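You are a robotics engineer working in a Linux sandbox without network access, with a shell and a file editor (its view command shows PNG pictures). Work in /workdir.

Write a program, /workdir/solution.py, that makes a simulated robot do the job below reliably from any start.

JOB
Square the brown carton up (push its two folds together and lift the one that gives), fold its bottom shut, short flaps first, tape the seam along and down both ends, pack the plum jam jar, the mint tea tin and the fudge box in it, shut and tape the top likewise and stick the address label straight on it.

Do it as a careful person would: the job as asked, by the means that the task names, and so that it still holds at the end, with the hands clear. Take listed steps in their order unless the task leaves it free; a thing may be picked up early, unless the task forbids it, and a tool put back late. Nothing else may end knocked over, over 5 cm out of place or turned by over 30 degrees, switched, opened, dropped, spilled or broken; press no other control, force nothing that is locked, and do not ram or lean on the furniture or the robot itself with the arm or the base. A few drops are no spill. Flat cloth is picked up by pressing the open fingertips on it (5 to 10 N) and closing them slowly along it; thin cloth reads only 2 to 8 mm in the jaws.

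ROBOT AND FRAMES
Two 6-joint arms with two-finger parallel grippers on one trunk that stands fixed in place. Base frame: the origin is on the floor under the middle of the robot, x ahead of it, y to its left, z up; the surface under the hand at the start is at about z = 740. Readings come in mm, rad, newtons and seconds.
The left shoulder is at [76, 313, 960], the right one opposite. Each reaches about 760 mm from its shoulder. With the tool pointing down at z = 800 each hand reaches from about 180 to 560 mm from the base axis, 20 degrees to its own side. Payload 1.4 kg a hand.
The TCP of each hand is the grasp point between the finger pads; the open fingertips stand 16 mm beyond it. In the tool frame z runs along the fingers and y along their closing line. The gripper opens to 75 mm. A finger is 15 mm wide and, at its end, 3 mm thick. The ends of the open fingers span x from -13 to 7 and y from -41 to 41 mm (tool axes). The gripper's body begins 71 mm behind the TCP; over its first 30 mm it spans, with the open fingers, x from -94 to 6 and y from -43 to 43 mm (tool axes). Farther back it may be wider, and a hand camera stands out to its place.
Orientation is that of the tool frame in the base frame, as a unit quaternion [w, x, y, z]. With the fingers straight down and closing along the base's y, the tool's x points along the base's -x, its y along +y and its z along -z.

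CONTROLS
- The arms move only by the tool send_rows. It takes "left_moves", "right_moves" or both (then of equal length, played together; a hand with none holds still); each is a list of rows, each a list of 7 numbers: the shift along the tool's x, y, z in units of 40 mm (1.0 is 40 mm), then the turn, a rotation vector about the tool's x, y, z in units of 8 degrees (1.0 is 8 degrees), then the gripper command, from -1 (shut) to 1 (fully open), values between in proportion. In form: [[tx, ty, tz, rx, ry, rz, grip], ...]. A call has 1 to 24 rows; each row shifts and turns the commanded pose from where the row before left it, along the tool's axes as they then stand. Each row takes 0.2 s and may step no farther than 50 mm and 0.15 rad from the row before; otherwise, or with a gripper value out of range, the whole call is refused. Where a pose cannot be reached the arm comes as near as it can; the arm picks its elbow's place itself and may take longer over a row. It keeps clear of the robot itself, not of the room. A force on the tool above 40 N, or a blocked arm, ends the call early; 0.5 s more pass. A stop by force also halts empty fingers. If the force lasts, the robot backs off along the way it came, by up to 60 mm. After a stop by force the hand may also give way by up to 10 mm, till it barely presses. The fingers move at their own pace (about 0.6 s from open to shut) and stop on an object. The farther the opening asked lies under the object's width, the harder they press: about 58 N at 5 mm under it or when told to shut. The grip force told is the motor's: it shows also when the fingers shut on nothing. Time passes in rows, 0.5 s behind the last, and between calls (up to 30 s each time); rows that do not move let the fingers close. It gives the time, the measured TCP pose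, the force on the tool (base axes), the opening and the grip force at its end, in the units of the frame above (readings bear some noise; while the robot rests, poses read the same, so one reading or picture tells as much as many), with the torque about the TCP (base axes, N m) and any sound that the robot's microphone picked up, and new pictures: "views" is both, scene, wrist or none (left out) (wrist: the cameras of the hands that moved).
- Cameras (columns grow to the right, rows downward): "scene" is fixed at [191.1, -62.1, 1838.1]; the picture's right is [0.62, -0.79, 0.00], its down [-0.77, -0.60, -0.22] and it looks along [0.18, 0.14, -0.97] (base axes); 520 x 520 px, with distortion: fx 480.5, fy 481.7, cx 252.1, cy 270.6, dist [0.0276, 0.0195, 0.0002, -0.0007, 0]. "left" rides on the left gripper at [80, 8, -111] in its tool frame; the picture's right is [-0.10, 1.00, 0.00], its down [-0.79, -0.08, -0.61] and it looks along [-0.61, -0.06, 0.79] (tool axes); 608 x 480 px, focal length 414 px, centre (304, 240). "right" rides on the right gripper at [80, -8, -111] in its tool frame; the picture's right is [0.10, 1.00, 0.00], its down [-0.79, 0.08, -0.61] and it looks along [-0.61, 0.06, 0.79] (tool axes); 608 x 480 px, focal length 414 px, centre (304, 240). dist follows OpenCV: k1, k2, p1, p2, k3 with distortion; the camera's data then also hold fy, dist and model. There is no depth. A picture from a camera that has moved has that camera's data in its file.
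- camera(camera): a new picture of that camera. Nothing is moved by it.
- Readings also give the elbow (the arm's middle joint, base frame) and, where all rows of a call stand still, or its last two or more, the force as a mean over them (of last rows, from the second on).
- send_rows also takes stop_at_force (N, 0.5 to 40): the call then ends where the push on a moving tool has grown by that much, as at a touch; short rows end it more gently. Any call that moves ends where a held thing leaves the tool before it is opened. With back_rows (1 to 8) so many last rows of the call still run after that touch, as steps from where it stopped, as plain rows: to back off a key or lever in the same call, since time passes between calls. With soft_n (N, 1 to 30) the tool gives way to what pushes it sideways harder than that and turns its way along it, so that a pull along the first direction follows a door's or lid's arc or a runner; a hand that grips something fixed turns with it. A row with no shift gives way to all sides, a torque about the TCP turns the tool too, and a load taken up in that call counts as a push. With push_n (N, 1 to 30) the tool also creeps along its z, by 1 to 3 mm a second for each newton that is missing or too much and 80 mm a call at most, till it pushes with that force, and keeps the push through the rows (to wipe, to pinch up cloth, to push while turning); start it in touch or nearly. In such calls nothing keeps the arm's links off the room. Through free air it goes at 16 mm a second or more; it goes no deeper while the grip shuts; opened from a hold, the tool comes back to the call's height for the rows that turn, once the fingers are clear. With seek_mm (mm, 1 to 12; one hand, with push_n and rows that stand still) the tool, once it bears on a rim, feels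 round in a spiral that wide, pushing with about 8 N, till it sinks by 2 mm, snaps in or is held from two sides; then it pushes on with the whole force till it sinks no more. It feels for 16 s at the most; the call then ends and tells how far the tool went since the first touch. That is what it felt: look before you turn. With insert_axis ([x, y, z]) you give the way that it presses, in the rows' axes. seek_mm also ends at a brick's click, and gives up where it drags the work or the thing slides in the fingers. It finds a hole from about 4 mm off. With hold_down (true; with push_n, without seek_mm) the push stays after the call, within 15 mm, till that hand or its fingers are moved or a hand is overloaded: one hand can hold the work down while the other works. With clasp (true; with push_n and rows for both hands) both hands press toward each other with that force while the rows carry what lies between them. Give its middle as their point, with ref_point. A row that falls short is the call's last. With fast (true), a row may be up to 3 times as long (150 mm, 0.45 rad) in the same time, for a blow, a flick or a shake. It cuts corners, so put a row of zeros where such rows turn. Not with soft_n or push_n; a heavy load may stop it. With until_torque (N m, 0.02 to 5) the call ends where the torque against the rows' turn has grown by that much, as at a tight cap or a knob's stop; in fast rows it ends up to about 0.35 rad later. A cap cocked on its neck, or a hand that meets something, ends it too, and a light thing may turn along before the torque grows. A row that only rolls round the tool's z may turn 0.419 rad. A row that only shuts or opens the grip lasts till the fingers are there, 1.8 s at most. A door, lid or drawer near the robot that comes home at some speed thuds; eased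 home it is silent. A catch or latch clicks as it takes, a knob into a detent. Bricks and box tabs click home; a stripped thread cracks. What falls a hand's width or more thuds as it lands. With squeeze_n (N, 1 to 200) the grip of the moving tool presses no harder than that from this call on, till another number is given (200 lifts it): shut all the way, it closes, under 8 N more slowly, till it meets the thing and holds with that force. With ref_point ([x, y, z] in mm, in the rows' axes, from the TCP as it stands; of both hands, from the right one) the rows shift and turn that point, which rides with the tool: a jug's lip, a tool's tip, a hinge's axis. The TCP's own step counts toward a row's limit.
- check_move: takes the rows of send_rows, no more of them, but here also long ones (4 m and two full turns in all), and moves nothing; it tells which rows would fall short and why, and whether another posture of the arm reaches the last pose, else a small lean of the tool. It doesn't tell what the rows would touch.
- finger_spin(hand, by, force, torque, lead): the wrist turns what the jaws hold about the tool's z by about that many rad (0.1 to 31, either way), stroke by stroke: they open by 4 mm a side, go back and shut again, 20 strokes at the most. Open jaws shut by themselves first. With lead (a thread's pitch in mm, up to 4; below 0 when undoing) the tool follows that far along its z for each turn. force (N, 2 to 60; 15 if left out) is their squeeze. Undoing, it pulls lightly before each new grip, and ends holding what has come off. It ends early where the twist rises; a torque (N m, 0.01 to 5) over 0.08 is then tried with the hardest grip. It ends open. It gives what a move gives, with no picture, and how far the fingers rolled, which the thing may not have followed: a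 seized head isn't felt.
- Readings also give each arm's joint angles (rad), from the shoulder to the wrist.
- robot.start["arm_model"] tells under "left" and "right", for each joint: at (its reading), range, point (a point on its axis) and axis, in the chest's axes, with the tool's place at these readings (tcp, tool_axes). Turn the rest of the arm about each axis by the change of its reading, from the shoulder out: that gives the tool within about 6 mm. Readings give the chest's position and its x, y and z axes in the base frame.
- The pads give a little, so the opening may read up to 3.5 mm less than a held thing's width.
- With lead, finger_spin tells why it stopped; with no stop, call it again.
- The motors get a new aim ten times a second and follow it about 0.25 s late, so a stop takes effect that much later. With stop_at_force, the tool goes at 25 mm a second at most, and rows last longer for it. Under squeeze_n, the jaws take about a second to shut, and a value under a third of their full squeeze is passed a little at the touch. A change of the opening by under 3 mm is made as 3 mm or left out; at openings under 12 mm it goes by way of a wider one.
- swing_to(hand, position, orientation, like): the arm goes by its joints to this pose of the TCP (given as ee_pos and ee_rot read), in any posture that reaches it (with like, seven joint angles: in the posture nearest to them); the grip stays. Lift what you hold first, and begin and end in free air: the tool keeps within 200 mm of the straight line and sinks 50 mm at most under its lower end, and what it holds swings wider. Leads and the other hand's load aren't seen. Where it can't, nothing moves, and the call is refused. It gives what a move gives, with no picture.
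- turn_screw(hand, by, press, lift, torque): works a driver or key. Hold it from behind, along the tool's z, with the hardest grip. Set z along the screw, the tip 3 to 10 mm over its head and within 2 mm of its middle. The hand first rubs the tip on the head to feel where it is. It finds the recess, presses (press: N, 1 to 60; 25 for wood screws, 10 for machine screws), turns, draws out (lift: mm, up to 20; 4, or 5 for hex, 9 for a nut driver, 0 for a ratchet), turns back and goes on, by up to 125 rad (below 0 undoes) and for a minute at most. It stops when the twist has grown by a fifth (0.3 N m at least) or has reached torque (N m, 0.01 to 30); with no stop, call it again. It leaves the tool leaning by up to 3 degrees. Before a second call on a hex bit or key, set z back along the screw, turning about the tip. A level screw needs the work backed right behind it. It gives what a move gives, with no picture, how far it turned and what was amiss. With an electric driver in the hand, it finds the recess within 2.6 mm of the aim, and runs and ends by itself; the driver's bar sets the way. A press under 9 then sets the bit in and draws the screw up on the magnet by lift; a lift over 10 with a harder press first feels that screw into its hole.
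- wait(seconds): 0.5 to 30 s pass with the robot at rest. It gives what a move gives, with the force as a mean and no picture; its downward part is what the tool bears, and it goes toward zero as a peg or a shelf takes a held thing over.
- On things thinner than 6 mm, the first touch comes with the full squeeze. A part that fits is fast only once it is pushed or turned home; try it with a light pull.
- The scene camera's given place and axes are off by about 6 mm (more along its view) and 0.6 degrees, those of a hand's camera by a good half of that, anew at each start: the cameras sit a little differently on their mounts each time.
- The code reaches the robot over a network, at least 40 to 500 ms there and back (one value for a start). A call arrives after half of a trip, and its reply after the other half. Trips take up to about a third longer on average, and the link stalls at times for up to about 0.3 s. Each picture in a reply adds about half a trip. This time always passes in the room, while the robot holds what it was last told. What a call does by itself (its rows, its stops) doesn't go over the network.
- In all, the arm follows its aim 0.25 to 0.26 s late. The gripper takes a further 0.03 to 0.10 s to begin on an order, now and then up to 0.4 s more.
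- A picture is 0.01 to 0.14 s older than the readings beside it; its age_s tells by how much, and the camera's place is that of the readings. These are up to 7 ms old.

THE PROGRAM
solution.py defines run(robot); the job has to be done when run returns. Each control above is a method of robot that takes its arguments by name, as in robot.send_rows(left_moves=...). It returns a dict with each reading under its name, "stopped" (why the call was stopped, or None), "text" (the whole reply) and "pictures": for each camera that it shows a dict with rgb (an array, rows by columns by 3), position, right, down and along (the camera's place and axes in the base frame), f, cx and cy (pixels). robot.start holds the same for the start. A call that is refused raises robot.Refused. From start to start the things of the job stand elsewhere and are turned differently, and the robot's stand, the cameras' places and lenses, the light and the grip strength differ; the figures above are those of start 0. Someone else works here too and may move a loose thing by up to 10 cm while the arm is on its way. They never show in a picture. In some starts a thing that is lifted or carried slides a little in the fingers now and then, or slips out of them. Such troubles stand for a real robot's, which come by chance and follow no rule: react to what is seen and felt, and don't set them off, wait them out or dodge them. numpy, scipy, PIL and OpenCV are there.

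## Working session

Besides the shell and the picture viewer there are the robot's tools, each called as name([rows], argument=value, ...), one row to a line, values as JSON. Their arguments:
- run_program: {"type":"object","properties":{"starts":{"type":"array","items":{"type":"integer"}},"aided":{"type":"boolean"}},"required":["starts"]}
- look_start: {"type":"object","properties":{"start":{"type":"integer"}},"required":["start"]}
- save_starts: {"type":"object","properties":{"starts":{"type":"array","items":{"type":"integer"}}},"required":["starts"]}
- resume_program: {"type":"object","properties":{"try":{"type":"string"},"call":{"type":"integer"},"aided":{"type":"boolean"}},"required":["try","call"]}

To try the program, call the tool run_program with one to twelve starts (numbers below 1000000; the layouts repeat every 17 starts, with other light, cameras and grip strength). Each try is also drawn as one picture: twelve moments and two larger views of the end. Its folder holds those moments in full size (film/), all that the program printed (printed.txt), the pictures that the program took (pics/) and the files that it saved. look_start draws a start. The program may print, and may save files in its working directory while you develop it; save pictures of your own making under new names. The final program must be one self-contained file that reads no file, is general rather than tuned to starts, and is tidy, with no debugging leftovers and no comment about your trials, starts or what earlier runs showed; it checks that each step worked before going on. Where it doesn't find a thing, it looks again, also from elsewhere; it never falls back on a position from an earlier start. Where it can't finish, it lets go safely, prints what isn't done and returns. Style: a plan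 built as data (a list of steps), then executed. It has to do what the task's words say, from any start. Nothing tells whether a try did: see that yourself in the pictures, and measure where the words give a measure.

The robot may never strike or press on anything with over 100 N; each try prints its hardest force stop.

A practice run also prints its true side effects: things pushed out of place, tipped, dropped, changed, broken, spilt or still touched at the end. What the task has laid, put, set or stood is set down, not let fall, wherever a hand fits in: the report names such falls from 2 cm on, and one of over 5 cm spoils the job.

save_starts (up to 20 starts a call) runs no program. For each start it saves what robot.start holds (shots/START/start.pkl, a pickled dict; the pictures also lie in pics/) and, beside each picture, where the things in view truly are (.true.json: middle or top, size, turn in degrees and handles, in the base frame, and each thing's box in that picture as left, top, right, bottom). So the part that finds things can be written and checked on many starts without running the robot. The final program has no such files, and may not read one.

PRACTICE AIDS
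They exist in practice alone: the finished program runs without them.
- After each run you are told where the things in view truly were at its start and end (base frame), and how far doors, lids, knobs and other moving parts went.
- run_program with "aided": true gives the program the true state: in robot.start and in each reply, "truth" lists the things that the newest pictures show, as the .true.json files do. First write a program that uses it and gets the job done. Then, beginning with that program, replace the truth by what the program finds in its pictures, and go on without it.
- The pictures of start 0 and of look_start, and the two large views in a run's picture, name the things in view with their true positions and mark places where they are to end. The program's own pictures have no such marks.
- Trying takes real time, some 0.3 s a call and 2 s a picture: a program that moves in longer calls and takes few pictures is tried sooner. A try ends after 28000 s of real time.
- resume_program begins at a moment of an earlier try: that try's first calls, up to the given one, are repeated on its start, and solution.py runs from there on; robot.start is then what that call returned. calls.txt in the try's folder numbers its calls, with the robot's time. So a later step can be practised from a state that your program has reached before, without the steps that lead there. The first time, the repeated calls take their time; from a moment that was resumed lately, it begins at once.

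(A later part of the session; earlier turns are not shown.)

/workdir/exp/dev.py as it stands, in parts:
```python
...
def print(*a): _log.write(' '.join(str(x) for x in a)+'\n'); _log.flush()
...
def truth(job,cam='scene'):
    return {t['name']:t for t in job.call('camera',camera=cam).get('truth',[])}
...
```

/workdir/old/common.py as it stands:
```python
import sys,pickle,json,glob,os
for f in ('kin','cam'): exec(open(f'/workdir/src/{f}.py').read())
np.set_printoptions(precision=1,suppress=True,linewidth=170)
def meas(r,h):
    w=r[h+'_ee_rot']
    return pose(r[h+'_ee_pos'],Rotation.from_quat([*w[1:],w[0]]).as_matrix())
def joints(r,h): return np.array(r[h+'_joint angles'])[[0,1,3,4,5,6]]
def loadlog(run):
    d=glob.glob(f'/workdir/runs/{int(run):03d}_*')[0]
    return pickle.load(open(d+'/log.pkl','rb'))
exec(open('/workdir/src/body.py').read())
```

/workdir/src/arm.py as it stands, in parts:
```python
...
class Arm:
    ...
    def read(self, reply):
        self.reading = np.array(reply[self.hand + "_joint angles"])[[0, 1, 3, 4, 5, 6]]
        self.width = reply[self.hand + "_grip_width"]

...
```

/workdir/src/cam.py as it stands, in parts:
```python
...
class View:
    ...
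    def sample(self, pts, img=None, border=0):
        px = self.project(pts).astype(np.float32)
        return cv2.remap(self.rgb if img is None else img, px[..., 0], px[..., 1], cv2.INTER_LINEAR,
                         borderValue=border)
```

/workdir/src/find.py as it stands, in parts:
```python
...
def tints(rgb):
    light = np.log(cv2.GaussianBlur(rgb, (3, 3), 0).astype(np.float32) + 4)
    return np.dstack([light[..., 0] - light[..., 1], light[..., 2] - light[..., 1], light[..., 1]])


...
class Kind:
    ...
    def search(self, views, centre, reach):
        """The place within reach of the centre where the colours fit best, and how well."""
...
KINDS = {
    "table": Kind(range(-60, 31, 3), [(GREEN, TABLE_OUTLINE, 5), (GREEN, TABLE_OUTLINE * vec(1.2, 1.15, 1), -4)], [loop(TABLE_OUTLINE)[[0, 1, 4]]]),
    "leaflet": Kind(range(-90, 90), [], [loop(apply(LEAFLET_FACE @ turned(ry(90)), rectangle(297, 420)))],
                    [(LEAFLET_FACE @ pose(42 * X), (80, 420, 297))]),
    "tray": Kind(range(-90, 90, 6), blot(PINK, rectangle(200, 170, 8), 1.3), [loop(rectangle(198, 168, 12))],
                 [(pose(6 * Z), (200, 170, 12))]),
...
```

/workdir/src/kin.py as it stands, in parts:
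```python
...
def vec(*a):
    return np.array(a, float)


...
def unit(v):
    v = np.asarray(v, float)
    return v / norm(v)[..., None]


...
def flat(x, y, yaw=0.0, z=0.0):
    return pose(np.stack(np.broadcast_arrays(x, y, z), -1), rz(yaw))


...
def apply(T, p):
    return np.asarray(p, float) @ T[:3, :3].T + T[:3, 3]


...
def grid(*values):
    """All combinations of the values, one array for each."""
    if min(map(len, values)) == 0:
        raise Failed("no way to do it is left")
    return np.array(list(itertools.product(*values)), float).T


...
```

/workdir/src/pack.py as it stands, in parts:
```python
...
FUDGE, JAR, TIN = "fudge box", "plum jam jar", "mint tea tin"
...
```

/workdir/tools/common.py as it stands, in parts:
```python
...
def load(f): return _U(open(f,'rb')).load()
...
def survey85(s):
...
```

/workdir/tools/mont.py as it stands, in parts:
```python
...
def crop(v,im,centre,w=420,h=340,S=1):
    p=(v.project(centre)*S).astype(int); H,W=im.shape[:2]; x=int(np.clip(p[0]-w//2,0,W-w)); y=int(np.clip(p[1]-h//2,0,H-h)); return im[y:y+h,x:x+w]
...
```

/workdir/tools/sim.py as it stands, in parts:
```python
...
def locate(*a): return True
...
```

View /tmp/o.png

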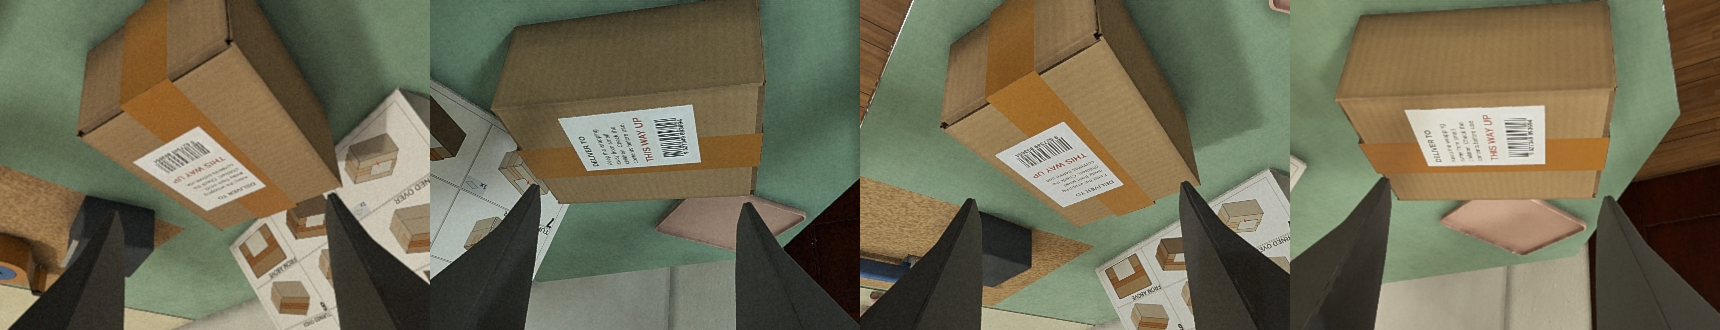

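```bash
cd /workdir && cat src/arm.py
```

```text
# ---------------------------------------------------------------- moving the arms

FRICTION_LAG = np.radians([0.25, 0.55, 0.54, 0.45, 0.42, 0.32])
ROWS_PER_CALL = 24
CAMERA_PLACE = vec(80, 0, -111)
SIGHT_ANGLE = 21.0
PARKED = vec(-0.52, -0.6, 2.0, 1.15, 0.87, -1.5)


class Arm:
    """One arm. Its aim and pose are true ones; its command is in terms of the motors' readings."""

    def __init__(self, hand, reply):
        self.hand = hand
        self.offset = np.zeros(6)
        self.mount = np.eye(4)
        self.trim = np.zeros(6)
        self.opening = OPEN
        self.unload()
        self.read(reply)
        self.halt()

    def unload(self):
        self.holds, self.load, self.weight = None, NOTHING, (0.0, np.zeros(3))

    def read(self, reply):
        self.reading = np.array(reply[self.hand + "_joint angles"])[[0, 1, 3, 4, 5, 6]]
        self.width = reply[self.hand + "_grip_width"]

    def halt(self):
        """After a stop the command is about where the arm stands."""
        self.command, self.aim, self.unsure = fk(self.hand, self.reading), self.pose, True
        self.heading = np.zeros(6)

    def recalibrate(self, offset, mount, shift):
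        aim, command = ik(self.hand, self.aim) - self.offset, ik(self.hand, self.command)
        self.offset, self.mount, BASE_SHIFT[self.hand] = offset, mount, shift
        self.aim, self.command = fk(self.hand, aim + offset), fk(self.hand, command)

    @property
    def q(self):
        return self.reading + self.offset

    @property
    def pose(self):
        return fk(self.hand, self.q)

    @property
    def tip(self):
        return apply(self.pose, TIP)

    def balls(self):
        return body(self.hand, self.q, self.width, self.load)

    def effort(self, point=TIP):
        """The force that the arm exerts at a point of the tool, from how far it trails its aim."""
        arms = np.array([torques(self.hand, self.q, f, apply(self.pose, point)) for f in np.eye(3)]).T
        weight = 1 / (STIFFNESS * FRICTION_LAG)
        lag = ik(self.hand, self.aim) - self.q
        return np.linalg.lstsq(arms * weight[:, None], lag * STIFFNESS * weight, rcond=None)[0]

    def weigh(self):
        weight, middle = self.weight
        self.weight = weight + np.clip(self.effort(middle)[2], -weight / 2, weight / 2), middle

    def learn(self, share):
        """In free air, take a share of what the joints fall short into the coming commands."""
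        short = ik(self.hand, self.aim) - self.q
        if np.abs(short).max() < 0.06:
            self.trim = np.clip(self.trim + share * short, -0.06, 0.06)

    def rows(self, aims, openings):
        """The rows that lead through the aims, leaning against the joints' friction."""
        rows = []
        for T, self.opening in zip(aims, openings):
            q = ik(self.hand, T)
            self.heading = np.clip(self.heading + (q - ik(self.hand, self.aim)) / 0.0015, -1, 1)
            sag = torques(self.hand, q, self.weight[0] * Z, apply(T, self.weight[1])) / STIFFNESS
            order = q - self.offset + self.heading * FRICTION_LAG + self.trim + sag
            command = fk(self.hand, np.clip(order, LOW + 0.01, HIGH - 0.01))
            command = blend(self.command, command, 1 / max(*(gap(self.command, command) / vec(49, 8.5)), 1))
            D = inv(self.command) @ command
            rows.append([*(D[:3, 3] / 40).tolist(), *(rotvec(D[:3, :3]) / 8).tolist(), 2 * self.opening / OPEN - 1])
            self.command, self.aim = command, T
        return rows


class Body:
    """Both arms, the cameras, and what is known to stand in the way."""

    def __init__(self, robot):
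        self.robot = robot
        self.arms = {h: Arm(h, robot.start) for h in HANDS}
        self.things = {"table": [TABLETOP]}
        self.rng = np.random.default_rng(0)
        self.worth, self.moves, self.sounds = 0.0, 0, []
        self.tints, self.scene_error = {}, np.eye(4)

    def call(self, name, **args):
        reply = getattr(self.robot, name)(**args)
        self.moves += name != "camera"
        self.sounds += re.findall(r"\w+", reply.get("heard") or "")
        if "left_joint angles" in reply:
            for arm in self.arms.values():
                arm.read(reply)
        return reply

    def shapes(self, but=()):
        return TRUNK + [s for name, parts in self.things.items() if name not in but for s in parts]

    def move(self, step=25.0, turn=6.0, hold=0, opening=None, ramp=False, squeeze=None, **paths):
        """Lead one hand or both straight through their poses; with ramp the opening changes in step with them."""
        paths = {h: np.reshape(p, (-1, 4, 4)) for h, p in paths.items()}
        aims = {h: [self.arms[h].aim] for h in paths}
        for k in range(len(next(iter(paths.values())))):
            n = int(max(np.max(gap(aims[h][-1], paths[h][k]) / vec(step, turn)) for h in paths) - 1e-3) + 1
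            for h in paths:
                aims[h] += [blend(aims[h][-1], paths[h][k], i / n) for i in range(1, n + 1)]
        openings = {}
        for h in paths:
            shares = np.minimum(np.arange(1, len(aims[h]) + hold) / (len(aims[h]) - 1 if ramp else 1), 1)
            openings[h] = self.arms[h].opening + shares * (0 if opening is None else opening - self.arms[h].opening)
            aims[h] = aims[h][1:] + aims[h][-1:] * hold
            if margin(ik(h, np.array(aims[h]))).min() < -0.1:
                raise Failed(f"the {h} arm cannot reach")
        extra = {"squeeze_n": squeeze} if squeeze else {}
        done = 0
        while done < len(aims[h]):
            rows = {h + "_moves": self.arms[h].rows(aims[h][done:done + ROWS_PER_CALL], openings[h][done:].tolist()) for h in paths}
            reply, played = self.call("send_rows", **rows, **extra), ROWS_PER_CALL
            if reply["stopped"] or opening is None and "out of reach" in reply["text"]:
                for h in paths:
                    self.arms[h].halt()
                slipped = re.search(r"row (\d+).*left the tool", reply["stopped"] or "")
                if not slipped:
                    raise Failed(reply["stopped"] or "the arm fell short of its way")
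                for arm in (self.arms[h] for h in paths if self.arms[h].holds):
                    what = arm.holds
                    arm.unload()
                    raise Failed(f"the {what} slipped out of the fingers")
                played = int(slipped[1])
            done += played

    def grasp(self, hand, narrowest, widest, what, away, squeeze=200):
        """Shut the hand on a thing of a known width; having missed it, open and go away."""
        arm, opening = self.arms[hand], self.arms[hand].opening
        if not (can(self.grip, hand, 0, squeeze) and narrowest < arm.width < widest):
            self.release(hand, opening, away)
            raise Failed(f"the fingers missed the {what}")
        arm.holds = what
        self.things.pop(what, None)

    def holder(self, what):
        return next((hand for hand in HANDS if self.arms[hand].holds == what), None)

    def grip(self, hand, opening, squeeze=200):
        arm, before = self.arms[hand], np.inf
        self.move(opening=opening, squeeze=squeeze, hold=1, **{hand: arm.aim})
        while squeeze < 200 and arm.width < before - 1:
            before = arm.width
            self.call("wait", seconds=0.5)
        return arm.width

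    def release(self, hand, opening, *away):
        """Open the hand and withdraw it. Opening under load shifts the command, so it is set anew afterwards."""
        arm = self.arms[hand]
        arm.unload()
        self.move(hold=1, **{hand: arm.aim})
        self.grip(hand, opening)
        self.move(step=20, **{hand: away})
        self.swing(hand, ik(hand, arm.aim))

    def ease(self, **goals):
        """In free air, go in stages, each of which makes up for what the one before fell short."""
        starts = {h: self.arms[h].aim for h in goals}
        for share in (0.45, 0.75, 1):
            self.move(step=10, hold=1, **{h: blend(starts[h], T, share) for h, T in goals.items()})
            for h in goals:
                self.arms[h].learn(0.7)

    def swing(self, hand, q):
        """Go by the joints, which also makes the command exactly known."""
        arm = self.arms[hand]
        order = np.clip(q - arm.offset, LOW + 0.05, HIGH - 0.05)
        T = fk(hand, order)
        self.call("swing_to", hand=hand, position=(T[:3, 3] - BASE_SHIFT[hand]).tolist(),
                  like=np.insert(order, 2, 0).tolist(),
                  orientation=np.roll(Rotation.from_matrix(T[:3, :3]).as_quat(), 1).tolist())
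        arm.command, arm.aim, arm.unsure = T, fk(hand, order + arm.offset), False

    def room(self, hand, q, opening, but=(), touching=(), holding=(), load=None, other=None, near=(), avoid=()):
        """The clearance of postures from the things, the other arm and the shapes to avoid.

        The fingers may be holding some things, and their tips touching some things and the shapes in near.
        """
        balls = body(hand, q, opening, self.arms[hand].load if load is None else load)
        shapes = [*self.shapes((*but, *touching, *holding)), *avoid]
        arms = [] if "arm" in but else [Balls(bulky(self.arms[OTHER[hand]].balls() if other is None else other))]
        lean = balls[..., N_TIP:, :].copy()
        lean[..., :N_FINGER - N_TIP, 3] -= 9
        return np.min([clearance(balls, shapes), clearance(bulky(balls), arms),
                       clearance(lean, [*near, *(s for n in touching for s in self.things[n])]),
                       clearance(balls[..., N_FINGER:, :], [s for n in holding for s in self.things[n]])], 0)

    def travel(self, hand, T, opening=None, but=(), step=40.0):
        """Go to a pose by a free way."""
        arm = self.arms[hand]
        widths = {arm.width, arm.width if opening is None else opening}
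        start = ik(hand, arm.aim)
        path = find_path(start, ik(hand, T),
                         lambda q: np.min([self.room(hand, q, w, but) for w in widths], 0) - 18, self.rng)
        q = np.vstack([between(a, b, 0.02)[1:] for a, b in zip(path, path[1:])])
        poses, aims = fk(hand, q), [arm.aim]
        for A, B in zip(poses, poses[1:]):
            if np.max(gap(aims[-1], B) / vec(step, step / 6)) > 1:
                aims.append(A)
        self.move(step=42, turn=7, hold=1, opening=opening, **{hand: aims[1:] + [T]})
        if not arm.unsure:
            arm.learn(0.6)
        elif self.room(hand, arm.q, arm.width) > 15:
            self.swing(hand, ik(hand, T))

    def look(self, camera):
        """A picture of a hand's camera or of the scene's, placed where the camera truly is."""
        view = View(self.call("camera", camera=camera)["pictures"][camera])
        view.tint = self.tints.get(camera)
        if camera in HANDS:
            arm = self.arms[camera]
            view.hand, view.reading = camera, arm.reading
            view.held = inv(shifted(fk(camera, arm.reading), -BASE_SHIFT[camera])) @ view.T
            view.T = arm.pose @ view.held @ arm.mount
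            view.mask_jaws(arm.width)
        else:
            view.T = self.scene_error @ view.T
            view.mask_points(apply(CHEST.T, LATTICE * CHEST.half))
        for hand in set(HANDS) - {camera}:
            view.mask_balls(body(hand, self.arms[hand].q, self.arms[hand].width))
        return view

    def choose(self, hand, paths, opening, cost=0.0, want=15.0, also=(), avoid=(), others=(), push=None, **how):
        """Of the paths (options by poses) the one that the arm does with most to spare, and its worth.

        The worth is 0 less the cost where there is plenty of reach and room, and under -5 where either is lacking.
        For each pose, also may list shapes that only the fingertips are to touch, avoid those that nothing is to,
        and others where the other arm is then.
        The aims that make the hand push with a force have to keep off the robot itself, too.
        """
        q = ik(hand, paths)
        reach = margin(q - self.arms[hand].offset).min(-1)
        hope = np.minimum(reach, 0.3) / 0.3 - 1 - cost - 10 * (reach < 0.09)
        order, best = np.argsort(-hope), (None, -5.01)
        for part in np.array_split(order, len(order) // 250 + 1):
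            worth = hope[part]
            for k in np.argsort(np.arange(q.shape[1])[::-1] % 3, kind="stable"):
                part, worth = part[worth > best[1]], worth[worth > best[1]]
                if len(part):
                    then = {name: values[k] for name, values in dict(near=also, avoid=avoid, other=others).items() if values}
                    room = self.room(hand, q[part, k], opening, **how, **then)
                    worth = np.minimum(worth, hope[part] + 2 * np.minimum(room, want) / want - 2 - 5 * (room < 0))
            if len(part) and push is not None:
                aims = ik(hand, loaded(hand, paths[part], push))
                worth -= 6 * ((clearance(body(hand, aims, opening), TRUNK) < 8) | (margin(aims) < 0)).any(1)
            if len(part):
                best = max(best, (part[worth.argmax()], worth.max()), key=lambda option: option[1])
        return best

    def best(self, hand, paths, *args, **how):
        k, worth = self.choose(hand, paths, *args, **how) if len(paths) else (None, -9)
        if worth < -5:
            raise Failed(f"no room or reach for the {hand} hand")
        self.worth += worth
        return paths[k]

    def best_of(self, plan, options, enough=None):
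        """Of the plans that can be made for the options (or of the first so many), the one with most to spare."""
        before, rated = self.worth, []
        for option in options:
            self.worth = before
            with contextlib.suppress(Failed):
                made = plan(*option)
                rated.append((self.worth, made))
            if len(rated) == enough:
                break
        if not rated:
            raise Failed("no room or reach for the hands")
        self.worth, made = max(rated, key=lambda option: option[0])
        return made

    def best_place(self, places, plan, enough=12):
        return self.best_of(lambda *place: (plan(vec(*place)), vec(*place)), places, enough)[1]

    def feel_down(self, **poses):
        """Set the fingertips down from above their poses; gives the poses at the height where they landed."""
        self.ease(**{h: shifted(T, 8 * Z) for h, T in poses.items()})
        self.move(step=4, hold=1, **{h: [T, loaded(h, shifted(T, -2 * Z), -2.5 * Z, TOE)] for h, T in poses.items()})
        return {h: shifted(T, Z * (apply(self.arms[h].pose, TOE) - apply(T, TOE))) for h, T in poses.items()}

    def look_at(self, hand, target, distance, yaw=None, dip=55.0, roll=0.0, but=()):
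        """A picture of the target from about that far, looking along yaw and down by dip."""
        opening = self.arms[hand].opening if self.arms[hand].holds else OPEN
        if yaw is None:
            yaw = bearing(target - arm_base(hand))
        far, turn, tilt, twist = grid((0.85, 1, 1.2), range(-60, 61, 15), range(-24, 25, 12), range(-60, 61, 30))
        R = down(yaw + turn, 90 - dip - tilt, roll + twist) @ ry(SIGHT_ANGLE)
        sight = down(yaw + turn, 90 - dip - tilt)[:, :, 2]
        eye = target - sight * (distance * far)[:, None]
        poses = pose(eye - R @ CAMERA_PLACE, R)
        line = np.linspace(eye, target, 8, axis=1)[:, :-1]
        hidden = clearance(np.insert(line, 3, 50, -1), [Balls(self.arms[OTHER[hand]].balls())]) < 0
        cost = np.abs(turn) / 90 + np.abs(tilt) / 50 + np.abs(twist) / 100 + 2 * np.abs(far - 1) + 2 * hidden
        T, = self.best(hand, poses[:, None], opening, cost, want=35, but=but)
        self.travel(hand, T, opening, but)
        return self.look(hand)

    def park(self, hand):
        """Take a hand out of the way, to where its camera still sees the work."""
        if np.abs(self.arms[hand].q - PARKED).max() > 0.06 or self.arms[hand].opening:
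            self.travel(hand, fk(hand, PARKED), 0)

    def reach(self, poses, opening):
        """Bring both hands to their poses, first the one whose way is free."""
        openings = opening if isinstance(opening, dict) else dict.fromkeys(poses, opening)
        try:
            for hand, T in poses.items():
                self.travel(hand, T, openings[hand])
        except Blocked:
            self.park(list(poses)[-1])
            for hand, T in poses.items():
                self.travel(hand, T, openings[hand])

    def need_room(self, boxes, spare, weight=1.0):
        points = np.vstack([apply(b.T, LATTICE * b.half) for b in boxes])
        room = clearance(np.c_[points, np.zeros(len(points))], self.shapes(("table", "carton")))
        if room < spare:
            raise Failed("no room for the carton")
        self.worth += weight * (min(room, 40) / 40 - 1)

    def on_table(self, points):
        """How far inside the table's edge the points lie."""
        return np.array([cv2.pointPolygonTest(self.table, (p[0], p[1]), True) for p in points])

    def need_table(self, *points):
        if self.on_table(points).min() < 12:
            raise Failed("too near the table's edge")
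```

```bash
cd /workdir && cat tools/common.py tools/mont.py tools/t; ls runs/097_start138/data | head -80 | tr '\n' ' '; ls runs | tail -40 | tr '\n' ' '
```

```text
import sys,pickle,json,glob,os,time
_src=''.join(open('/workdir/'+f).read() for f in open('/workdir/src/ORDER').read().split())
exec(_src)
np.set_printoptions(precision=1,suppress=True,linewidth=170)
def meas(r,h):
    w=r[h+'_ee_rot']
    return pose(r[h+'_ee_pos'],Rotation.from_quat([*w[1:],w[0]]).as_matrix())
def joints(r,h): return np.array(r[h+'_joint angles'])[[0,1,3,4,5,6]]
def rundir(run):
    run=str(run); n,_,s=run.partition('_')
    return glob.glob(f'/workdir/runs/{int(n):03d}_'+(f'start{s}' if s else '*'))[0]
def loadlog(run): return pickle.load(open(rundir(run)+'/log.pkl','rb'))
def _cls(n): return globals()[n]
class _U(pickle.Unpickler):
    def persistent_load(s,p): return _cls
def load_state(run,name):
    d=_U(open(rundir(run)+f'/state_{name}.pkl','rb')).load()[1]
    BASE_SHIFT.update(d.get('_base',{h:np.zeros(3) for h in HANDS})); return d
def load(f): return _U(open(f,'rb')).load()
TRUTH=pickle.load(open('/workdir/tools/truth.pkl','rb'))
def offline(run,name):
    job=Job.__new__(Job); job.__dict__.update(load_state(run,name)); job.worth=0; return job
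def pic_view(job,path):
    from PIL import Image
    j=json.load(open(path[:-4]+'.json')); j['rgb']=np.array(Image.open(path).convert('RGB')); v=View(j); h=path[:-4].split('_')[-1]; v.tint=job.tints[h]
    if h=='scene': return v
    r=pickle.load(open('/workdir/shots/0/start.pkl','rb')); a=job.arms[h]; v.hand=h; v.held=inv(meas(r,h))@View(r['pictures'][h]).T
    v.reading=ik(h,shifted(v.T@inv(v.held),BASE_SHIFT[h])); v.T=fk(h,v.reading+a.offset)@v.held@a.mount; v.mask_jaws(OPEN)
    return v
def draw(im,v,segs,col=(255,0,0),S=1):
    for a,b in np.reshape(segs,(-1,2,3)):
        P=np.linspace(a,b,6); ok=apply(inv(v.T),P)[:,2]>20
        if ok.sum()>1: cv2.polylines(im,[(((v.project(P[ok])+.5)*S-.5)*16).astype(np.int32)],False,col,1,cv2.LINE_AA,4)
    return im
def box_edges(b):
    c=apply(b.T,grid((-1,1),(-1,1),(-1,1)).T*b.half)
    return np.array([(c[i],c[j]) for i in range(8) for j in range(i) if bin(i^j).count('1')==1])
def true_base(t):
    """place (x,y,yaw) of the flat carton's lower wall"""
    W={'brown carton':(0,0),'brown carton back wall':(0,-150),'brown carton left wall':(0,35),'brown carton right wall':(0,-185)}
    yaw=t['brown carton inside']['yaw']+90; n=[k for k in W if k in t][0]
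    return vec(*(np.array(t[n]['centre'][:2])-rz(yaw)[:2,:2]@W[n]),yaw)
def survey85(s):
    d=load_state(f'85_{s}','survey')
    for v in d['views']+[d['scene']]:
        if v.hand and not hasattr(v,'held'): v.held=inv(fk(v.hand,v.reading))@v.told
        v.mask=np.ones(v.rgb.shape[:2],np.uint8)
        if v.hand: v.mask_jaws(v.opening); v.mask_balls(v.covers[0].balls)
        else: v.mask_points(apply(CHEST.T,LATTICE*CHEST.half)); v.mask_balls(np.vstack(d['parked']))
    for h in ('left','right',None):
        W=[v for v in d['views']+[d['scene']] if v.hand==h]; t=table_tint(W)
        for v in W: v.tint=t
    return d
def true_places(t):
    P={n:vec(*t[n]['centre'][:2],t[n]['yaw']) for n in ('fudge box','plum jam jar','mint tea tin')}
    P['tray']=vec(*t['gift tray']['centre'][:2],t['gift tray']['yaw']); P['carton']=true_base(t)
    e=t['address label']; P['feeder']=vec(*apply(flat(*e['centre'][:2],e['yaw']+90),-57*X)[:2],e['yaw']+90)
    e=t['blue tape gun']; P['gun']=vec(*e['handles'][0][:2],e['yaw'])
    return P
def job85(s):
    f=f'/tmp/job85_{s}.pkl'; d=survey85(s); job=Job.__new__(Job); job.__dict__.update(d); job.worth=0; job.places={}; job.taping_places={}; job.goods={g.name:g for g in goods_to_pack()}; job.gun_in_hand=inv(TAPING_GRASP)
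    if not os.path.exists(f):
        V=d['views']; pickle.dump(dict(table=KINDS['table'].refine(V,KINDS['table'].search(V+[d['scene']],(550,-150),400)[0])[0],leaflet=leaflet_place(d['points'],V)),open(f,'wb'))
    P=pickle.load(open(f,'rb')); P.update(true_places(d['t0'])); job.put('tray',P['tray'])
    for n,p in P.items(): job.put(n,p)
    del job.things['unexplored']; job.expect(lying(P['carton'],2)); return job
def why(job,f,*a):
    job.worth=0
    try: f(job,*a); return '%4.1f'%job.worth
    except Failed as e:
        import traceback; tb=[t.name for t in traceback.extract_tb(e.__traceback__)]; return ' '+[t for t in tb if t.startswith(('plan_','need_'))][-1][5:8]
def layout(s,name='2'):
    for f in sorted(glob.glob(f'/workdir/runs/*_start*/state_{name}.pkl'),reverse=True):
        r,st=re.search(r'runs/(\d+)_start(\d+)',f).groups()
        if int(st)%17==s and int(r)>=91: job=offline(f'{r}_{st}',name); job.tag=f'{r}_{st}'; return job
    job=job85(s); job.tag=f'85_{s}'; return job
def tidy(*a): print(re.sub(r' +',' ',re.sub(r'\.(?=[ \]])','',' '.join(map(str,a)))).replace('[ ','['),flush=True)
exec(open('/workdir/tools/common.py').read())
def tile(v,c=None,c2=None,S=1,size=(430,400)):
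    im=np.ascontiguousarray(cv2.resize(v.rgb,None,fx=S,fy=S,interpolation=cv2.INTER_CUBIC))
    for cc,col in ((c,(255,0,0)),(c2,(0,80,255))):
        if cc is not None:
            for b in cc.shapes(): draw(im,v,box_edges(b),col,S)
    return im
def crop(v,im,centre,w=420,h=340,S=1):
    p=(v.project(centre)*S).astype(int); H,W=im.shape[:2]; x=int(np.clip(p[0]-w//2,0,W-w)); y=int(np.clip(p[1]-h//2,0,H-h)); return im[y:y+h,x:x+w]
if __name__=='__main__':
    rows=[]
    for f in sys.argv[1:]:
        d=load(f); c=d['true']
        rows.append(np.hstack([crop(v,tile(v,S=S),c.T[:3,3],S=S) for v,S in zip(d['views'],(2,1,1))]))
    cv2.imwrite('/tmp/o.png',np.vstack(rows)[...,::-1])
#!/bin/bash
# troubles of a run, short
cd /workdir; for d in runs/$(printf %03d $1)_*${2:-}; do echo "## ${d#*start} (L$((${d#*start}%17))) $(tail -1 $d/out.txt | cut -c1-70)"; awk '/^-- /{s=$2} /trouble|Error|STOP|NOTE|does not show/{l=$0; sub(/trouble as I [^:]*:/,"",l); sub(/stopped in row/,"",l); l=substr(l,1,95); if(l!=p && l!~/held thing left/ || s>17 && s!=22 && l!=p) print s":"l; p=l}' $d/out.txt | tr -s ' '; done
0057_carton.pkl 0057_survey.pkl 0071_carton.pkl 0097_carton.pkl 0122_carton.pkl 0143_carton.pkl 0163_carton.pkl 0179_carton.pkl 0197_carton.pkl 0213_carton.pkl 0236_carton.pkl 0254_carton.pkl 0260_locate.pkl 0291_gunheld.pkl 0324_carton.pkl 0353_carton.pkl 0371_carton.pkl 0377_locate.pkl 0399_locate.pkl 0403_locate.pkl 0405_locate.pkl 0408_locate.pkl 0430_carton.pkl 0436_locate.pkl 0440_locate.pkl 0442_locate.pkl 0445_locate.pkl 0467_carton.pkl 0473_locate.pkl 0477_locate.pkl 0479_locate.pkl 0482_locate.pkl 0504_carton.pkl 0510_locate.pkl 0514_locate.pkl 0516_locate.pkl 0519_locate.pkl 0541_carton.pkl 0547_locate.pkl 091_start103 091_start104 091_start105 091_start106 091_start107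 091_start109 091_start110 091_start111 091_start112 091_start114 091_start116 092_start0 092_start1 093_start107 094_start107 095_start106 096_start119 096_start120 096_start121 096_start122 096_start123 096_start124 096_start125 096_start127 096_start128 096_start130 096_start132 096_start133 097_start136 097_start137 097_start138 097_start140 097_start141 097_start143 097_start144 097_start146 097_start148 097_start150 097_start151 097_start152 
```

```bash
cd /workdir && cat src/watch.py src/cam.py
```

```text
# ---------------------------------------------------------------- watching the carton

PANEL_CORNERS = np.array([[(-a, 0, low), (-a, 0, high), (a, 0, high), (a, 0, low)] for a, low, high in
                          [*zip(WALL_LENGTH / 2 + 2, -HALF_DEPTH, HALF_DEPTH), *((a / 2 - BOARD, 0, FLAP) for a in np.tile(WALL_LENGTH, 2))]])
FLAP_ANGLES = np.arange(-30.0, 106, 3)


def brownness(view):
    """For each pixel, from -1 to 1, whether it shows board, which is redder in the shade."""
    red, blue, light = np.moveaxis(tints(view.rgb) - view.tint, -1, 0)
    shade = np.clip(-0.7 - light, 0, 1)
    off = np.hypot((red - 0.37 - 0.1 * shade) / (0.07 + 0.1 * shade), (blue + 0.15 + 0.3 * shade) / (0.09 + 0.3 * shade))
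    return np.float32(np.maximum(np.tanh(2 * (1.5 - off)), likeness(view, ORANGE) * 2 - 1) * view.mask)


class CartonFit:
    """The carton in its pictures. It keeps to the side that it stands on; free are x, y, yaw, shear and the upper flaps."""

    def __init__(self, views, expected, start=None):
        self.views, self.expected, self.given = views, expected, start or expected
        self.lies, self.open = abs(self.given.T[2, 1]) > 0.5, bool(self.given.T[2, 2] > 0.9 and expected.flaps[:4].min() < 80)
        self.start = np.r_[self.given.base() if self.lies else (*self.given.T[:2, 3], 0), self.given.shear, self.given.flaps[:4]]
        self.browns = [cv2.resize(brownness(v), None, fx=0.25, fy=0.25, interpolation=cv2.INTER_AREA) for v in views]

    def parts(self, x):
        x = np.moveaxis(x, -1, 0)
        T = lying_pose(x[:3], x[3]) if self.lies else flat(*x[:3]) @ shifted(self.given.T, -self.given.T[:3, 3] * (1, 1, 0))
        return T, x[3], np.stack(np.broadcast_arrays(*x[4:], *self.given.flaps[4:]), -1)

    def carton(self, x):
        return Carton(*self.parts(x))

    def corners(self, x, depth=BOARD):
        T, shear, flaps = self.parts(x)
        frames = T[..., None, :, :] @ panel_frames(shear, flaps)
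        return (PANEL_CORNERS - depth * Y) @ np.swapaxes(frames[..., :3, :3], -1, -2) + frames[..., None, :3, 3]

    def outline(self, x):
        outer, inner = loop(self.corners(x)), loop(self.corners(x, 0))
        return np.concatenate([e.reshape(len(x), -1, 2, 3) for e in (outer[:, :4], outer[:, 4:, :3], inner[:, 4:, :3])], 1)

    def cover(self, x, layers=None):
        """How much brown the carton covers in the pictures, less what it covers of other colours, in dm2."""
        corners, score = self.corners(x, BOARD / 2), np.zeros(len(x))
        for view, brown in zip(self.views, layers or self.browns):
            scale = (4 * norm(self.given.T[:3, 3] - view.T[:3, 3]) / view.K[0, 0] / 100) ** 2
            for n, panels in enumerate(((view.project(corners) - 1.5) * 4).astype(np.int32)):
                filled = np.zeros_like(brown)
                for panel in panels:
                    cv2.fillConvexPoly(filled, panel, 1, shift=4)
                score[n] += scale * np.vdot(filled, brown)
        return score

    def roughly(self, reach):
        """The carton by its colour alone, and how brown it shows (up to 1)."""
        spread = vec(reach, reach, reach / 3, 30 if self.lies else 3, *[25 if self.open else 1] * 4)
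        rng, mean, cov = np.random.default_rng(2), self.start, np.diag(np.square(spread))
        for n in range(12):
            x = rng.multivariate_normal(mean, cov, 150 if n else 15 * reach)
            x[0], x[:, 3] = mean, np.maximum(x[:, 3], 2)
            best = x[np.argsort(0.02 * np.sum(((x - self.start) / spread) ** 2, 1) - self.cover(x))[:20]]
            mean, cov = best.mean(0), 0.7 * np.cov(best.T) + 0.3 * cov
        return self.carton(mean), self.cover(best[:1])[0] / (self.cover(best[:1], [abs(brown) for brown in self.browns])[0] + 0.1)

    def by_edges(self, x, spread):
        dead_flat = self.lies and x[3] < 6.5
        free = np.r_[1, 1, 1, not dead_flat, [self.open] * 4]
        x = np.where(free, x, np.r_[x[:3], 2, self.expected.flaps[:4]])
        return fit_outline(self.views, self.outline, x, spread * np.maximum(free, 1e-3), lambda x: self.carton(x).shapes(), 9, 150)

    def flap_angle(self, x, k):
        """The angle at which a flap's edges show best, where they are in sight and no other edge runs along them."""
        options = np.tile(x, (len(FLAP_ANGLES), 1))
        options[:, 4 + k] = FLAP_ANGLES
        edges = loop(self.corners(options, BOARD / 2))
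        points, tangents = along_segments(edges[:, 4 + k, :3], 7)
        others = along_segments(np.delete(edges[0], 4 + k, 0).reshape(1, -1, 2, 3), 3)[0][0]
        covers = self.carton(x).shapes(but=(4 + k,))
        score = 30 * self.cover(options) - np.minimum(abs(FLAP_ANGLES - self.expected.flaps[k]), 20) / 7
        for view in self.views:
            seen = in_sight(view, points.reshape(-1, 3), covers).reshape(points.shape[:2])
            taken = cdist(view.project(points[seen]), view.project(np.vstack([others[in_sight(view, others, covers)], 9e3 * Z]))).min(1) < 2.5
            strength = edge_strength(view, points, tangents, 1.3)[seen] - 0.12
            score += np.bincount(np.nonzero(seen)[0], np.where(taken, np.minimum(strength, 0.04), strength), len(score))
        return FLAP_ANGLES[score.argmax()]

    def refined(self, x):
        for spread in (vec(5, 5, 2.5, 3, *[5] * 4), vec(2.5, 2.5, 1, 2, *[3] * 4)):
            for k in (0, 2, 1, 3) * self.open:
                x[4 + k] = self.flap_angle(x, k)
            x, score = self.by_edges(x, spread)
        return self.carton(x), score

    def closely(self):
        """The carton by its edges, and how well they show."""
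        starts = [self.start.copy(), self.by_edges(self.start, vec(7, 7, 3, 3, *[8] * 4))[0]]
        return max(map(self.refined, starts), key=lambda option: option[1])


def see_carton(job):
    """Look at the carton from afar, then from above on both sides; it may not be as it was meant to be."""
    if job.seen is job.carton and job.seen_at == job.moves:
        return
    clear_hands(job)
    free = [hand for hand in HANDS if not job.arms[hand].holds]
    views = [job.look(camera) for camera in ("scene", *free)]
    guesses = [job.carton] + [job.seen] * bool(abs(job.seen.T[2] - job.carton.T[2])[:3].max() > 0.5)
    for reach in (30, 70, 140):
        carton, share = max((CartonFit(views, guess).roughly(reach) for guess in guesses), key=lambda option: option[1])
        if share > 0.75:
            break
    job.expect(carton)
    middle = corners(carton).mean(0)
    for hand in free:
        with contextlib.suppress(Failed):
            views.append(job.look_at(hand, middle, 430, bearing(middle - arm_base(hand)) + 15 * SIDE[hand], 55))
    carton, score = CartonFit(views, guesses[0], carton).closely()
    if score < 0.18:
        raise Failed("the carton does not stand as it should")
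    job.expect(carton)
    job.seen, job.seen_at, job.views = carton, job.moves, views


def tape_shows(job):
    """Whether the board is more orange on both sides of the seam, all along it, than farther out."""
    spots = apply(seam_of(job.carton), np.array([[(x, y, 0) for x in range(-90, 91, 10)] for y in (-7, 7, -52, 52)]))
    blues = np.array([view.sample(spots, np.where(view.mask, tints(view.rgb)[..., 1], np.nan), np.nan) for view in job.views
                      if unit(view.T[:3, 3] - spots[0, 9])[2] > 0.5])
    less_blue = blues[:, 2:] - blues[:, :2] > 0.09
    return less_blue.any(0).mean(1).min() > 0.8


def see_tape(job):
    see_carton(job)
    if job.carton.flaps[:4].min() > 80 and not tape_shows(job):
        job.strip_laid = False
        job.expect(folded(job.carton, {0: HALF_SHUT, 2: HALF_SHUT}))
        see_carton(job)


# ---------------------------------------------------------------- watching what is held

def drum(radius, low, high, eyes, centre=0 * X):
    """The rims of an upright cylinder, and its sides as they show from the eyes."""
    sides = [centre + rz(bearing(eye - centre) + turn) @ X * radius for eye in eyes for turn in (-84, 84)]
    return np.vstack([loop(circle(radius, z, 24) + centre) for z in (low, high)] + [[(p + low * Z, p + high * Z) for p in sides]])


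def see_held(job, hand, F, middle, yaws, edges, solid):
    """A held thing's frame in the tool's: it may have slid or swung between the pads. edges are made for the eyes."""
    T, views = job.arms[hand].pose, [job.look(hand)]
    for yaw in yaws:
        with contextlib.suppress(Failed):
            views.append(job.look_at(OTHER[hand], apply(F, middle), 290, yaw, 25))
    job.park(OTHER[hand])
    return inv(T) @ fit_held(views, T, F, edges(apply(inv(F), [v.T[:3, 3] for v in views])), solid, job.things["carton"])


def fit_held(views, T, F, edges, solid, covers):
    def frames(x):
        return T @ pose(x[..., :3], ry(x[..., 3])) @ inv(T) @ F

    x, score = fit_outline(views, lambda x: carried(frames(x), edges), np.zeros(4), vec(8, 2, 7, 4),
                           lambda x: [*covers, *solid(frames(x))], 16, 300)
    return frames(x * (score > 0.15))


def gun_edges(eyes):
    return np.vstack([drum(54.5, -25, 25, eyes, ROLL), loop(circle(37.6, 25, 24) + ROLL), drum(12, -25, 25, eyes, ROLLER)])


def gun_solids(G):
    return [Cylinder(G @ pose(ROLL), (109, 109, 50)), Box(G @ pose((150, 5, -28)), (160, 55, 3)), Box(G @ pose(5 * X), (130, 23, 28))]


def see_gun_in_hand(job):
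    arm = job.arms["right"]
    held = see_held(job, "right", arm.pose @ GUN_AS_TAKEN, ROLL + 30 * X, (-70, -25), gun_edges, gun_solids)
    job.gun_in_hand = held if norm(apply(held, ROLLER) - apply(GUN_AS_TAKEN, ROLLER)) > 7 else GUN_AS_TAKEN
    arm.load = placed(job.gun_in_hand, GUN_BALLS)


def see_goods_in_hand(job, hand, goods):
    arm = job.arms[hand]
    F, (x, y, height) = arm.pose @ inv(goods.grasp), goods.size
    held = see_held(job, hand, F, height / 2 * Z, [bearing(F[:, 0]) - 80 * SIDE[hand]],
                    lambda eyes: drum(x / 2, 0, height, eyes) if goods.round else cuboid(x, y, 0, height), lambda F: [goods.shape(F)])
    goods.grasp, arm.load = inv(held), placed(held, goods.balls())

# ---------------------------------------------------------------- cameras


JAW_OUTLINE = ((8, 18, 3), (-12, 18, 3), (8, -52, 24), (-96, -52, 24))


class View:
    """One picture with the camera that took it."""

    hand = tint = edges = None

    def __init__(self, pic):
        self.rgb = np.asarray(pic["rgb"])
        self.K = np.array([[pic["f"], 0, pic["cx"]], [0, pic.get("fy", pic["f"]), pic["cy"]], [0, 0, 1.0]])
        self.dist = np.array(pic.get("dist", np.zeros(5)), float)
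        u, _, vt = np.linalg.svd(np.column_stack([pic["right"], pic["down"], pic["along"]]))
        self.T = pose(pic["position"], u @ vt)
        self.mask = np.ones(self.rgb.shape[:2], np.uint8)  # 0 where the robot is in the way

    def mask_points(self, points):
        cv2.fillConvexPoly(self.mask, cv2.convexHull(self.project(points).astype(np.int32)), 0)

    def mask_jaws(self, opening, pad=4.0):
        for s in (1, -1):
            corners = [(x, s * (opening / 2 + y), z) for x, z, thick in JAW_OUTLINE for y in (-pad, thick + pad)]
            self.mask_points(apply(self.T @ inv(self.held), corners) - pad * self.T[:3, 1])
        self.mask[-105:] = 0

    def mask_balls(self, balls):
        for ball, (x, y, depth) in zip(balls, apply(inv(self.T), balls[:, :3])):
            if depth > 0.6 * np.hypot(x, y):
                radius = self.K[0, 0] * (ball[3] + 5) * norm(vec(x, y, depth)) / depth**2
                cv2.circle(self.mask, self.project(ball[:3]).astype(int).tolist(), int(radius), 0, -1)

    def project(self, pts):
        c = apply(inv(self.T), pts)
        z = np.maximum(c[..., 2], 1.0)
        x, y = c[..., 0] / z, c[..., 1] / z
        k1, k2, p1, p2, k3 = self.dist
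        r2 = np.minimum(x * x + y * y, 1.5)
        g = 1 + r2 * (k1 + r2 * (k2 + r2 * k3))
        xd = x * g + 2 * p1 * x * y + p2 * (r2 + 2 * x * x)
        yd = y * g + p1 * (r2 + 2 * y * y) + 2 * p2 * x * y
        return np.stack([self.K[0, 0] * xd + self.K[0, 2] - 0.5, self.K[1, 1] * yd + self.K[1, 2] - 0.5], -1)

    def rays(self, px):
        px = np.asarray(px, float)
        n = cv2.undistortPoints((px + 0.5).reshape(-1, 1, 2), self.K, self.dist).reshape(px.shape)
        return np.concatenate([n, np.ones(px.shape[:-1] + (1,))], -1) @ self.T[:3, :3].T

    def on_level(self, px, z):
        d = self.rays(px)
        return self.T[:3, 3] + d * ((z - self.T[2, 3]) / d[..., 2])[..., None]

    def sample(self, pts, img=None, border=0):
        px = self.project(pts).astype(np.float32)
        return cv2.remap(self.rgb if img is None else img, px[..., 0], px[..., 1], cv2.INTER_LINEAR,
                         borderValue=border)
```

```bash
cd /workdir && cat > /tmp/a.py <<'E'
exec(open('/workdir/tools/mont.py').read().split("if __name__")[0])
rows=[]
for f in ('runs/097_start138/data/0377_locate.pkl','runs/097_start138/data/0399_locate.pkl'):
    d=load(f); V=d['views']; n=d['name']; t=d['truth'][n]; c=vec(*t['centre'])
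    print(f,n,d['ok'],KINDS[n].search(V,d['centre'],140),t['centre'],t['yaw'])
    top=apply(flat(*c[:2],t['yaw'],740),grid(range(-40,41,8),range(-15,16,5),(40,)).T)[None]
    for v in V: print('  ',v.hand,np.round(np.median(v.sample(top,tints(v.rgb)-v.tint)[0],0),2).tolist(), np.round(v.tint,2).tolist())
    rows.append(np.hstack([crop(v,np.ascontiguousarray(cv2.resize(v.rgb,None,fx=S,fy=S)),c,S=S) for v,S in zip(V,(1,1,2))]))
cv2.imwrite('/tmp/o.png',np.vstack(rows)[...,::-1])
E
python3 /tmp/a.py
```

```text
runs/097_start138/data/0377_locate.pkl fudge box True (array([627.2, 383.2, -54. ]), np.float32(0.34545392)) [635.0, 381.0, 764.0] 122.0
   left [0.27000001072883606, -0.5099999904632568, 0.07000000029802322] [-0.10000000149011612, -0.25, 5.110000133514404]
   left [0.27000001072883606, -0.550000011920929, 0.0] [-0.10000000149011612, -0.25, 5.110000133514404]
   None [0.18000000715255737, 0.10000000149011612, -0.7400000095367432] [-0.11999999731779099, -0.25, 5.090000152587891]
runs/097_start138/data/0399_locate.pkl fudge box False (array([417., 250., -48.]), np.float32(0.26602185)) [429.0, 250.0, 760.0] 135.0
   left [0.27000001072883606, -0.6800000071525574, 0.03999999910593033] [-0.10000000149011612, -0.25, 5.110000133514404]
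   left [0.25999999046325684, -0.5600000023841858, 0.12999999523162842] [-0.10000000149011612, -0.25, 5.110000133514404]
   None [0.18000000715255737, 0.10999999940395355, -0.6899999976158142] [-0.11999999731779099, -0.25, 5.090000152587891]
```

View /tmp/o.png

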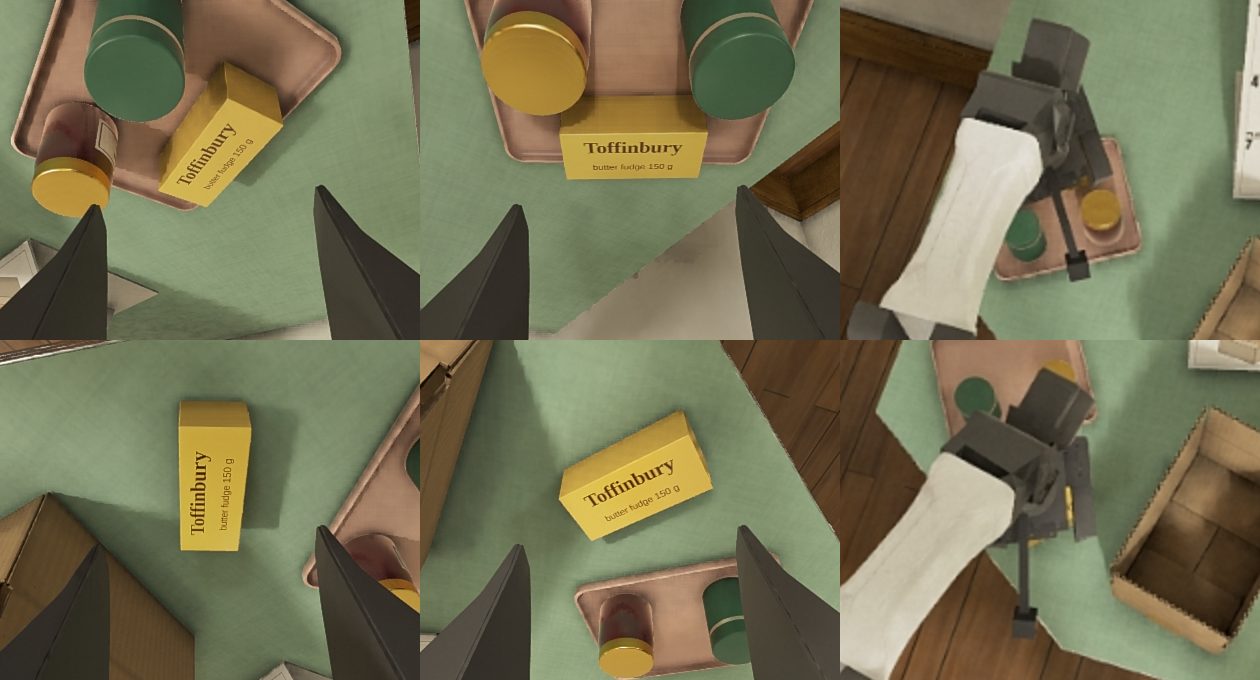

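```bash
cd /workdir && cat > /tmp/a.py <<'E'
exec(open('/workdir/tools/mont.py').read().split("if __name__")[0])
S={FUDGE:[],JAR:[],TIN:[]}
def add(V,truth):
    for n in S:
        t=truth.get(n)
        if not t: continue
        c=vec(*t['centre']); h={FUDGE:20,JAR:34,TIN:35}[n]
        if abs(c[2]-h-742)>4: continue
        pts=grid(range(-40,41,8),range(-15,16,5),(h,)).T if n==FUDGE else grid(range(-14,15,4),range(-14,15,4),(h,)).T
        top=apply(flat(*c[:2],t['yaw'],c[2]),pts)[None]
        for v in V:
            if v.sample(top,v.mask.astype(np.float32)).min()<1 or unit(c-v.T[:3,3])@v.T[:3,2]<.6: continue
            s=v.sample(top,tints(v.rgb)-v.tint)[0]
            S[n].append([*np.median(s,0),v.hand is None,-unit(c-v.T[:3,3])[2]])
for f in glob.glob('runs/09[67]*/data/*locate.pkl'):
    d=load(f); add(d['views'],{d['name']:d['truth'].get(d['name'])})
for s in range(17):
    try: d=survey85(s)
    except Exception: continue
    add(d['views']+[d['scene']],d['t0'])
np.set_printoptions(precision=2)
for n,A in S.items():
    A=np.array(A,float)
    for sc in (0,1):
        B=A[(A[:,3]==sc)&(A[:,4]>.55)]; print(n,sc,len(B)); print(np.percentile(B[:,:3],(2,10,50,90,98),axis=0).T)
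E
python3 /tmp/a.py
```

```text
fudge box 0 48
[[ 0.26  0.27  0.33  0.34  0.35]
 [-0.68 -0.6  -0.55 -0.51 -0.51]
 [-0.    0.04  0.13  0.23  0.29]]
fudge box 1 7
[[ 0.3   0.31  0.37  0.38  0.38]
 [-0.68 -0.61 -0.53 -0.45 -0.36]
 [-0.11 -0.04  0.03  0.13  0.14]]
plum jam jar 0 25
[[ 0.35  0.36  0.38  0.41  0.41]
 [-0.63 -0.63 -0.62 -0.58 -0.56]
 [-0.21 -0.17 -0.1  -0.03  0.02]]
plum jam jar 1 6
[[ 0.4   0.4   0.42  0.43  0.43]
 [-0.65 -0.65 -0.63 -0.6  -0.59]
 [-0.28 -0.28 -0.27 -0.2  -0.15]]
mint tea tin 0 32
[[-0.21 -0.2  -0.17 -0.16 -0.12]
 [-0.08 -0.08 -0.07 -0.06 -0.06]
 [-0.61 -0.51 -0.41 -0.33 -0.29]]
mint tea tin 1 10
[[-0.23 -0.23 -0.19 -0.12 -0.04]
 [-0.08 -0.08 -0.07 -0.06 -0.05]
 [-0.61 -0.61 -0.47 -0.39 -0.35]]
```

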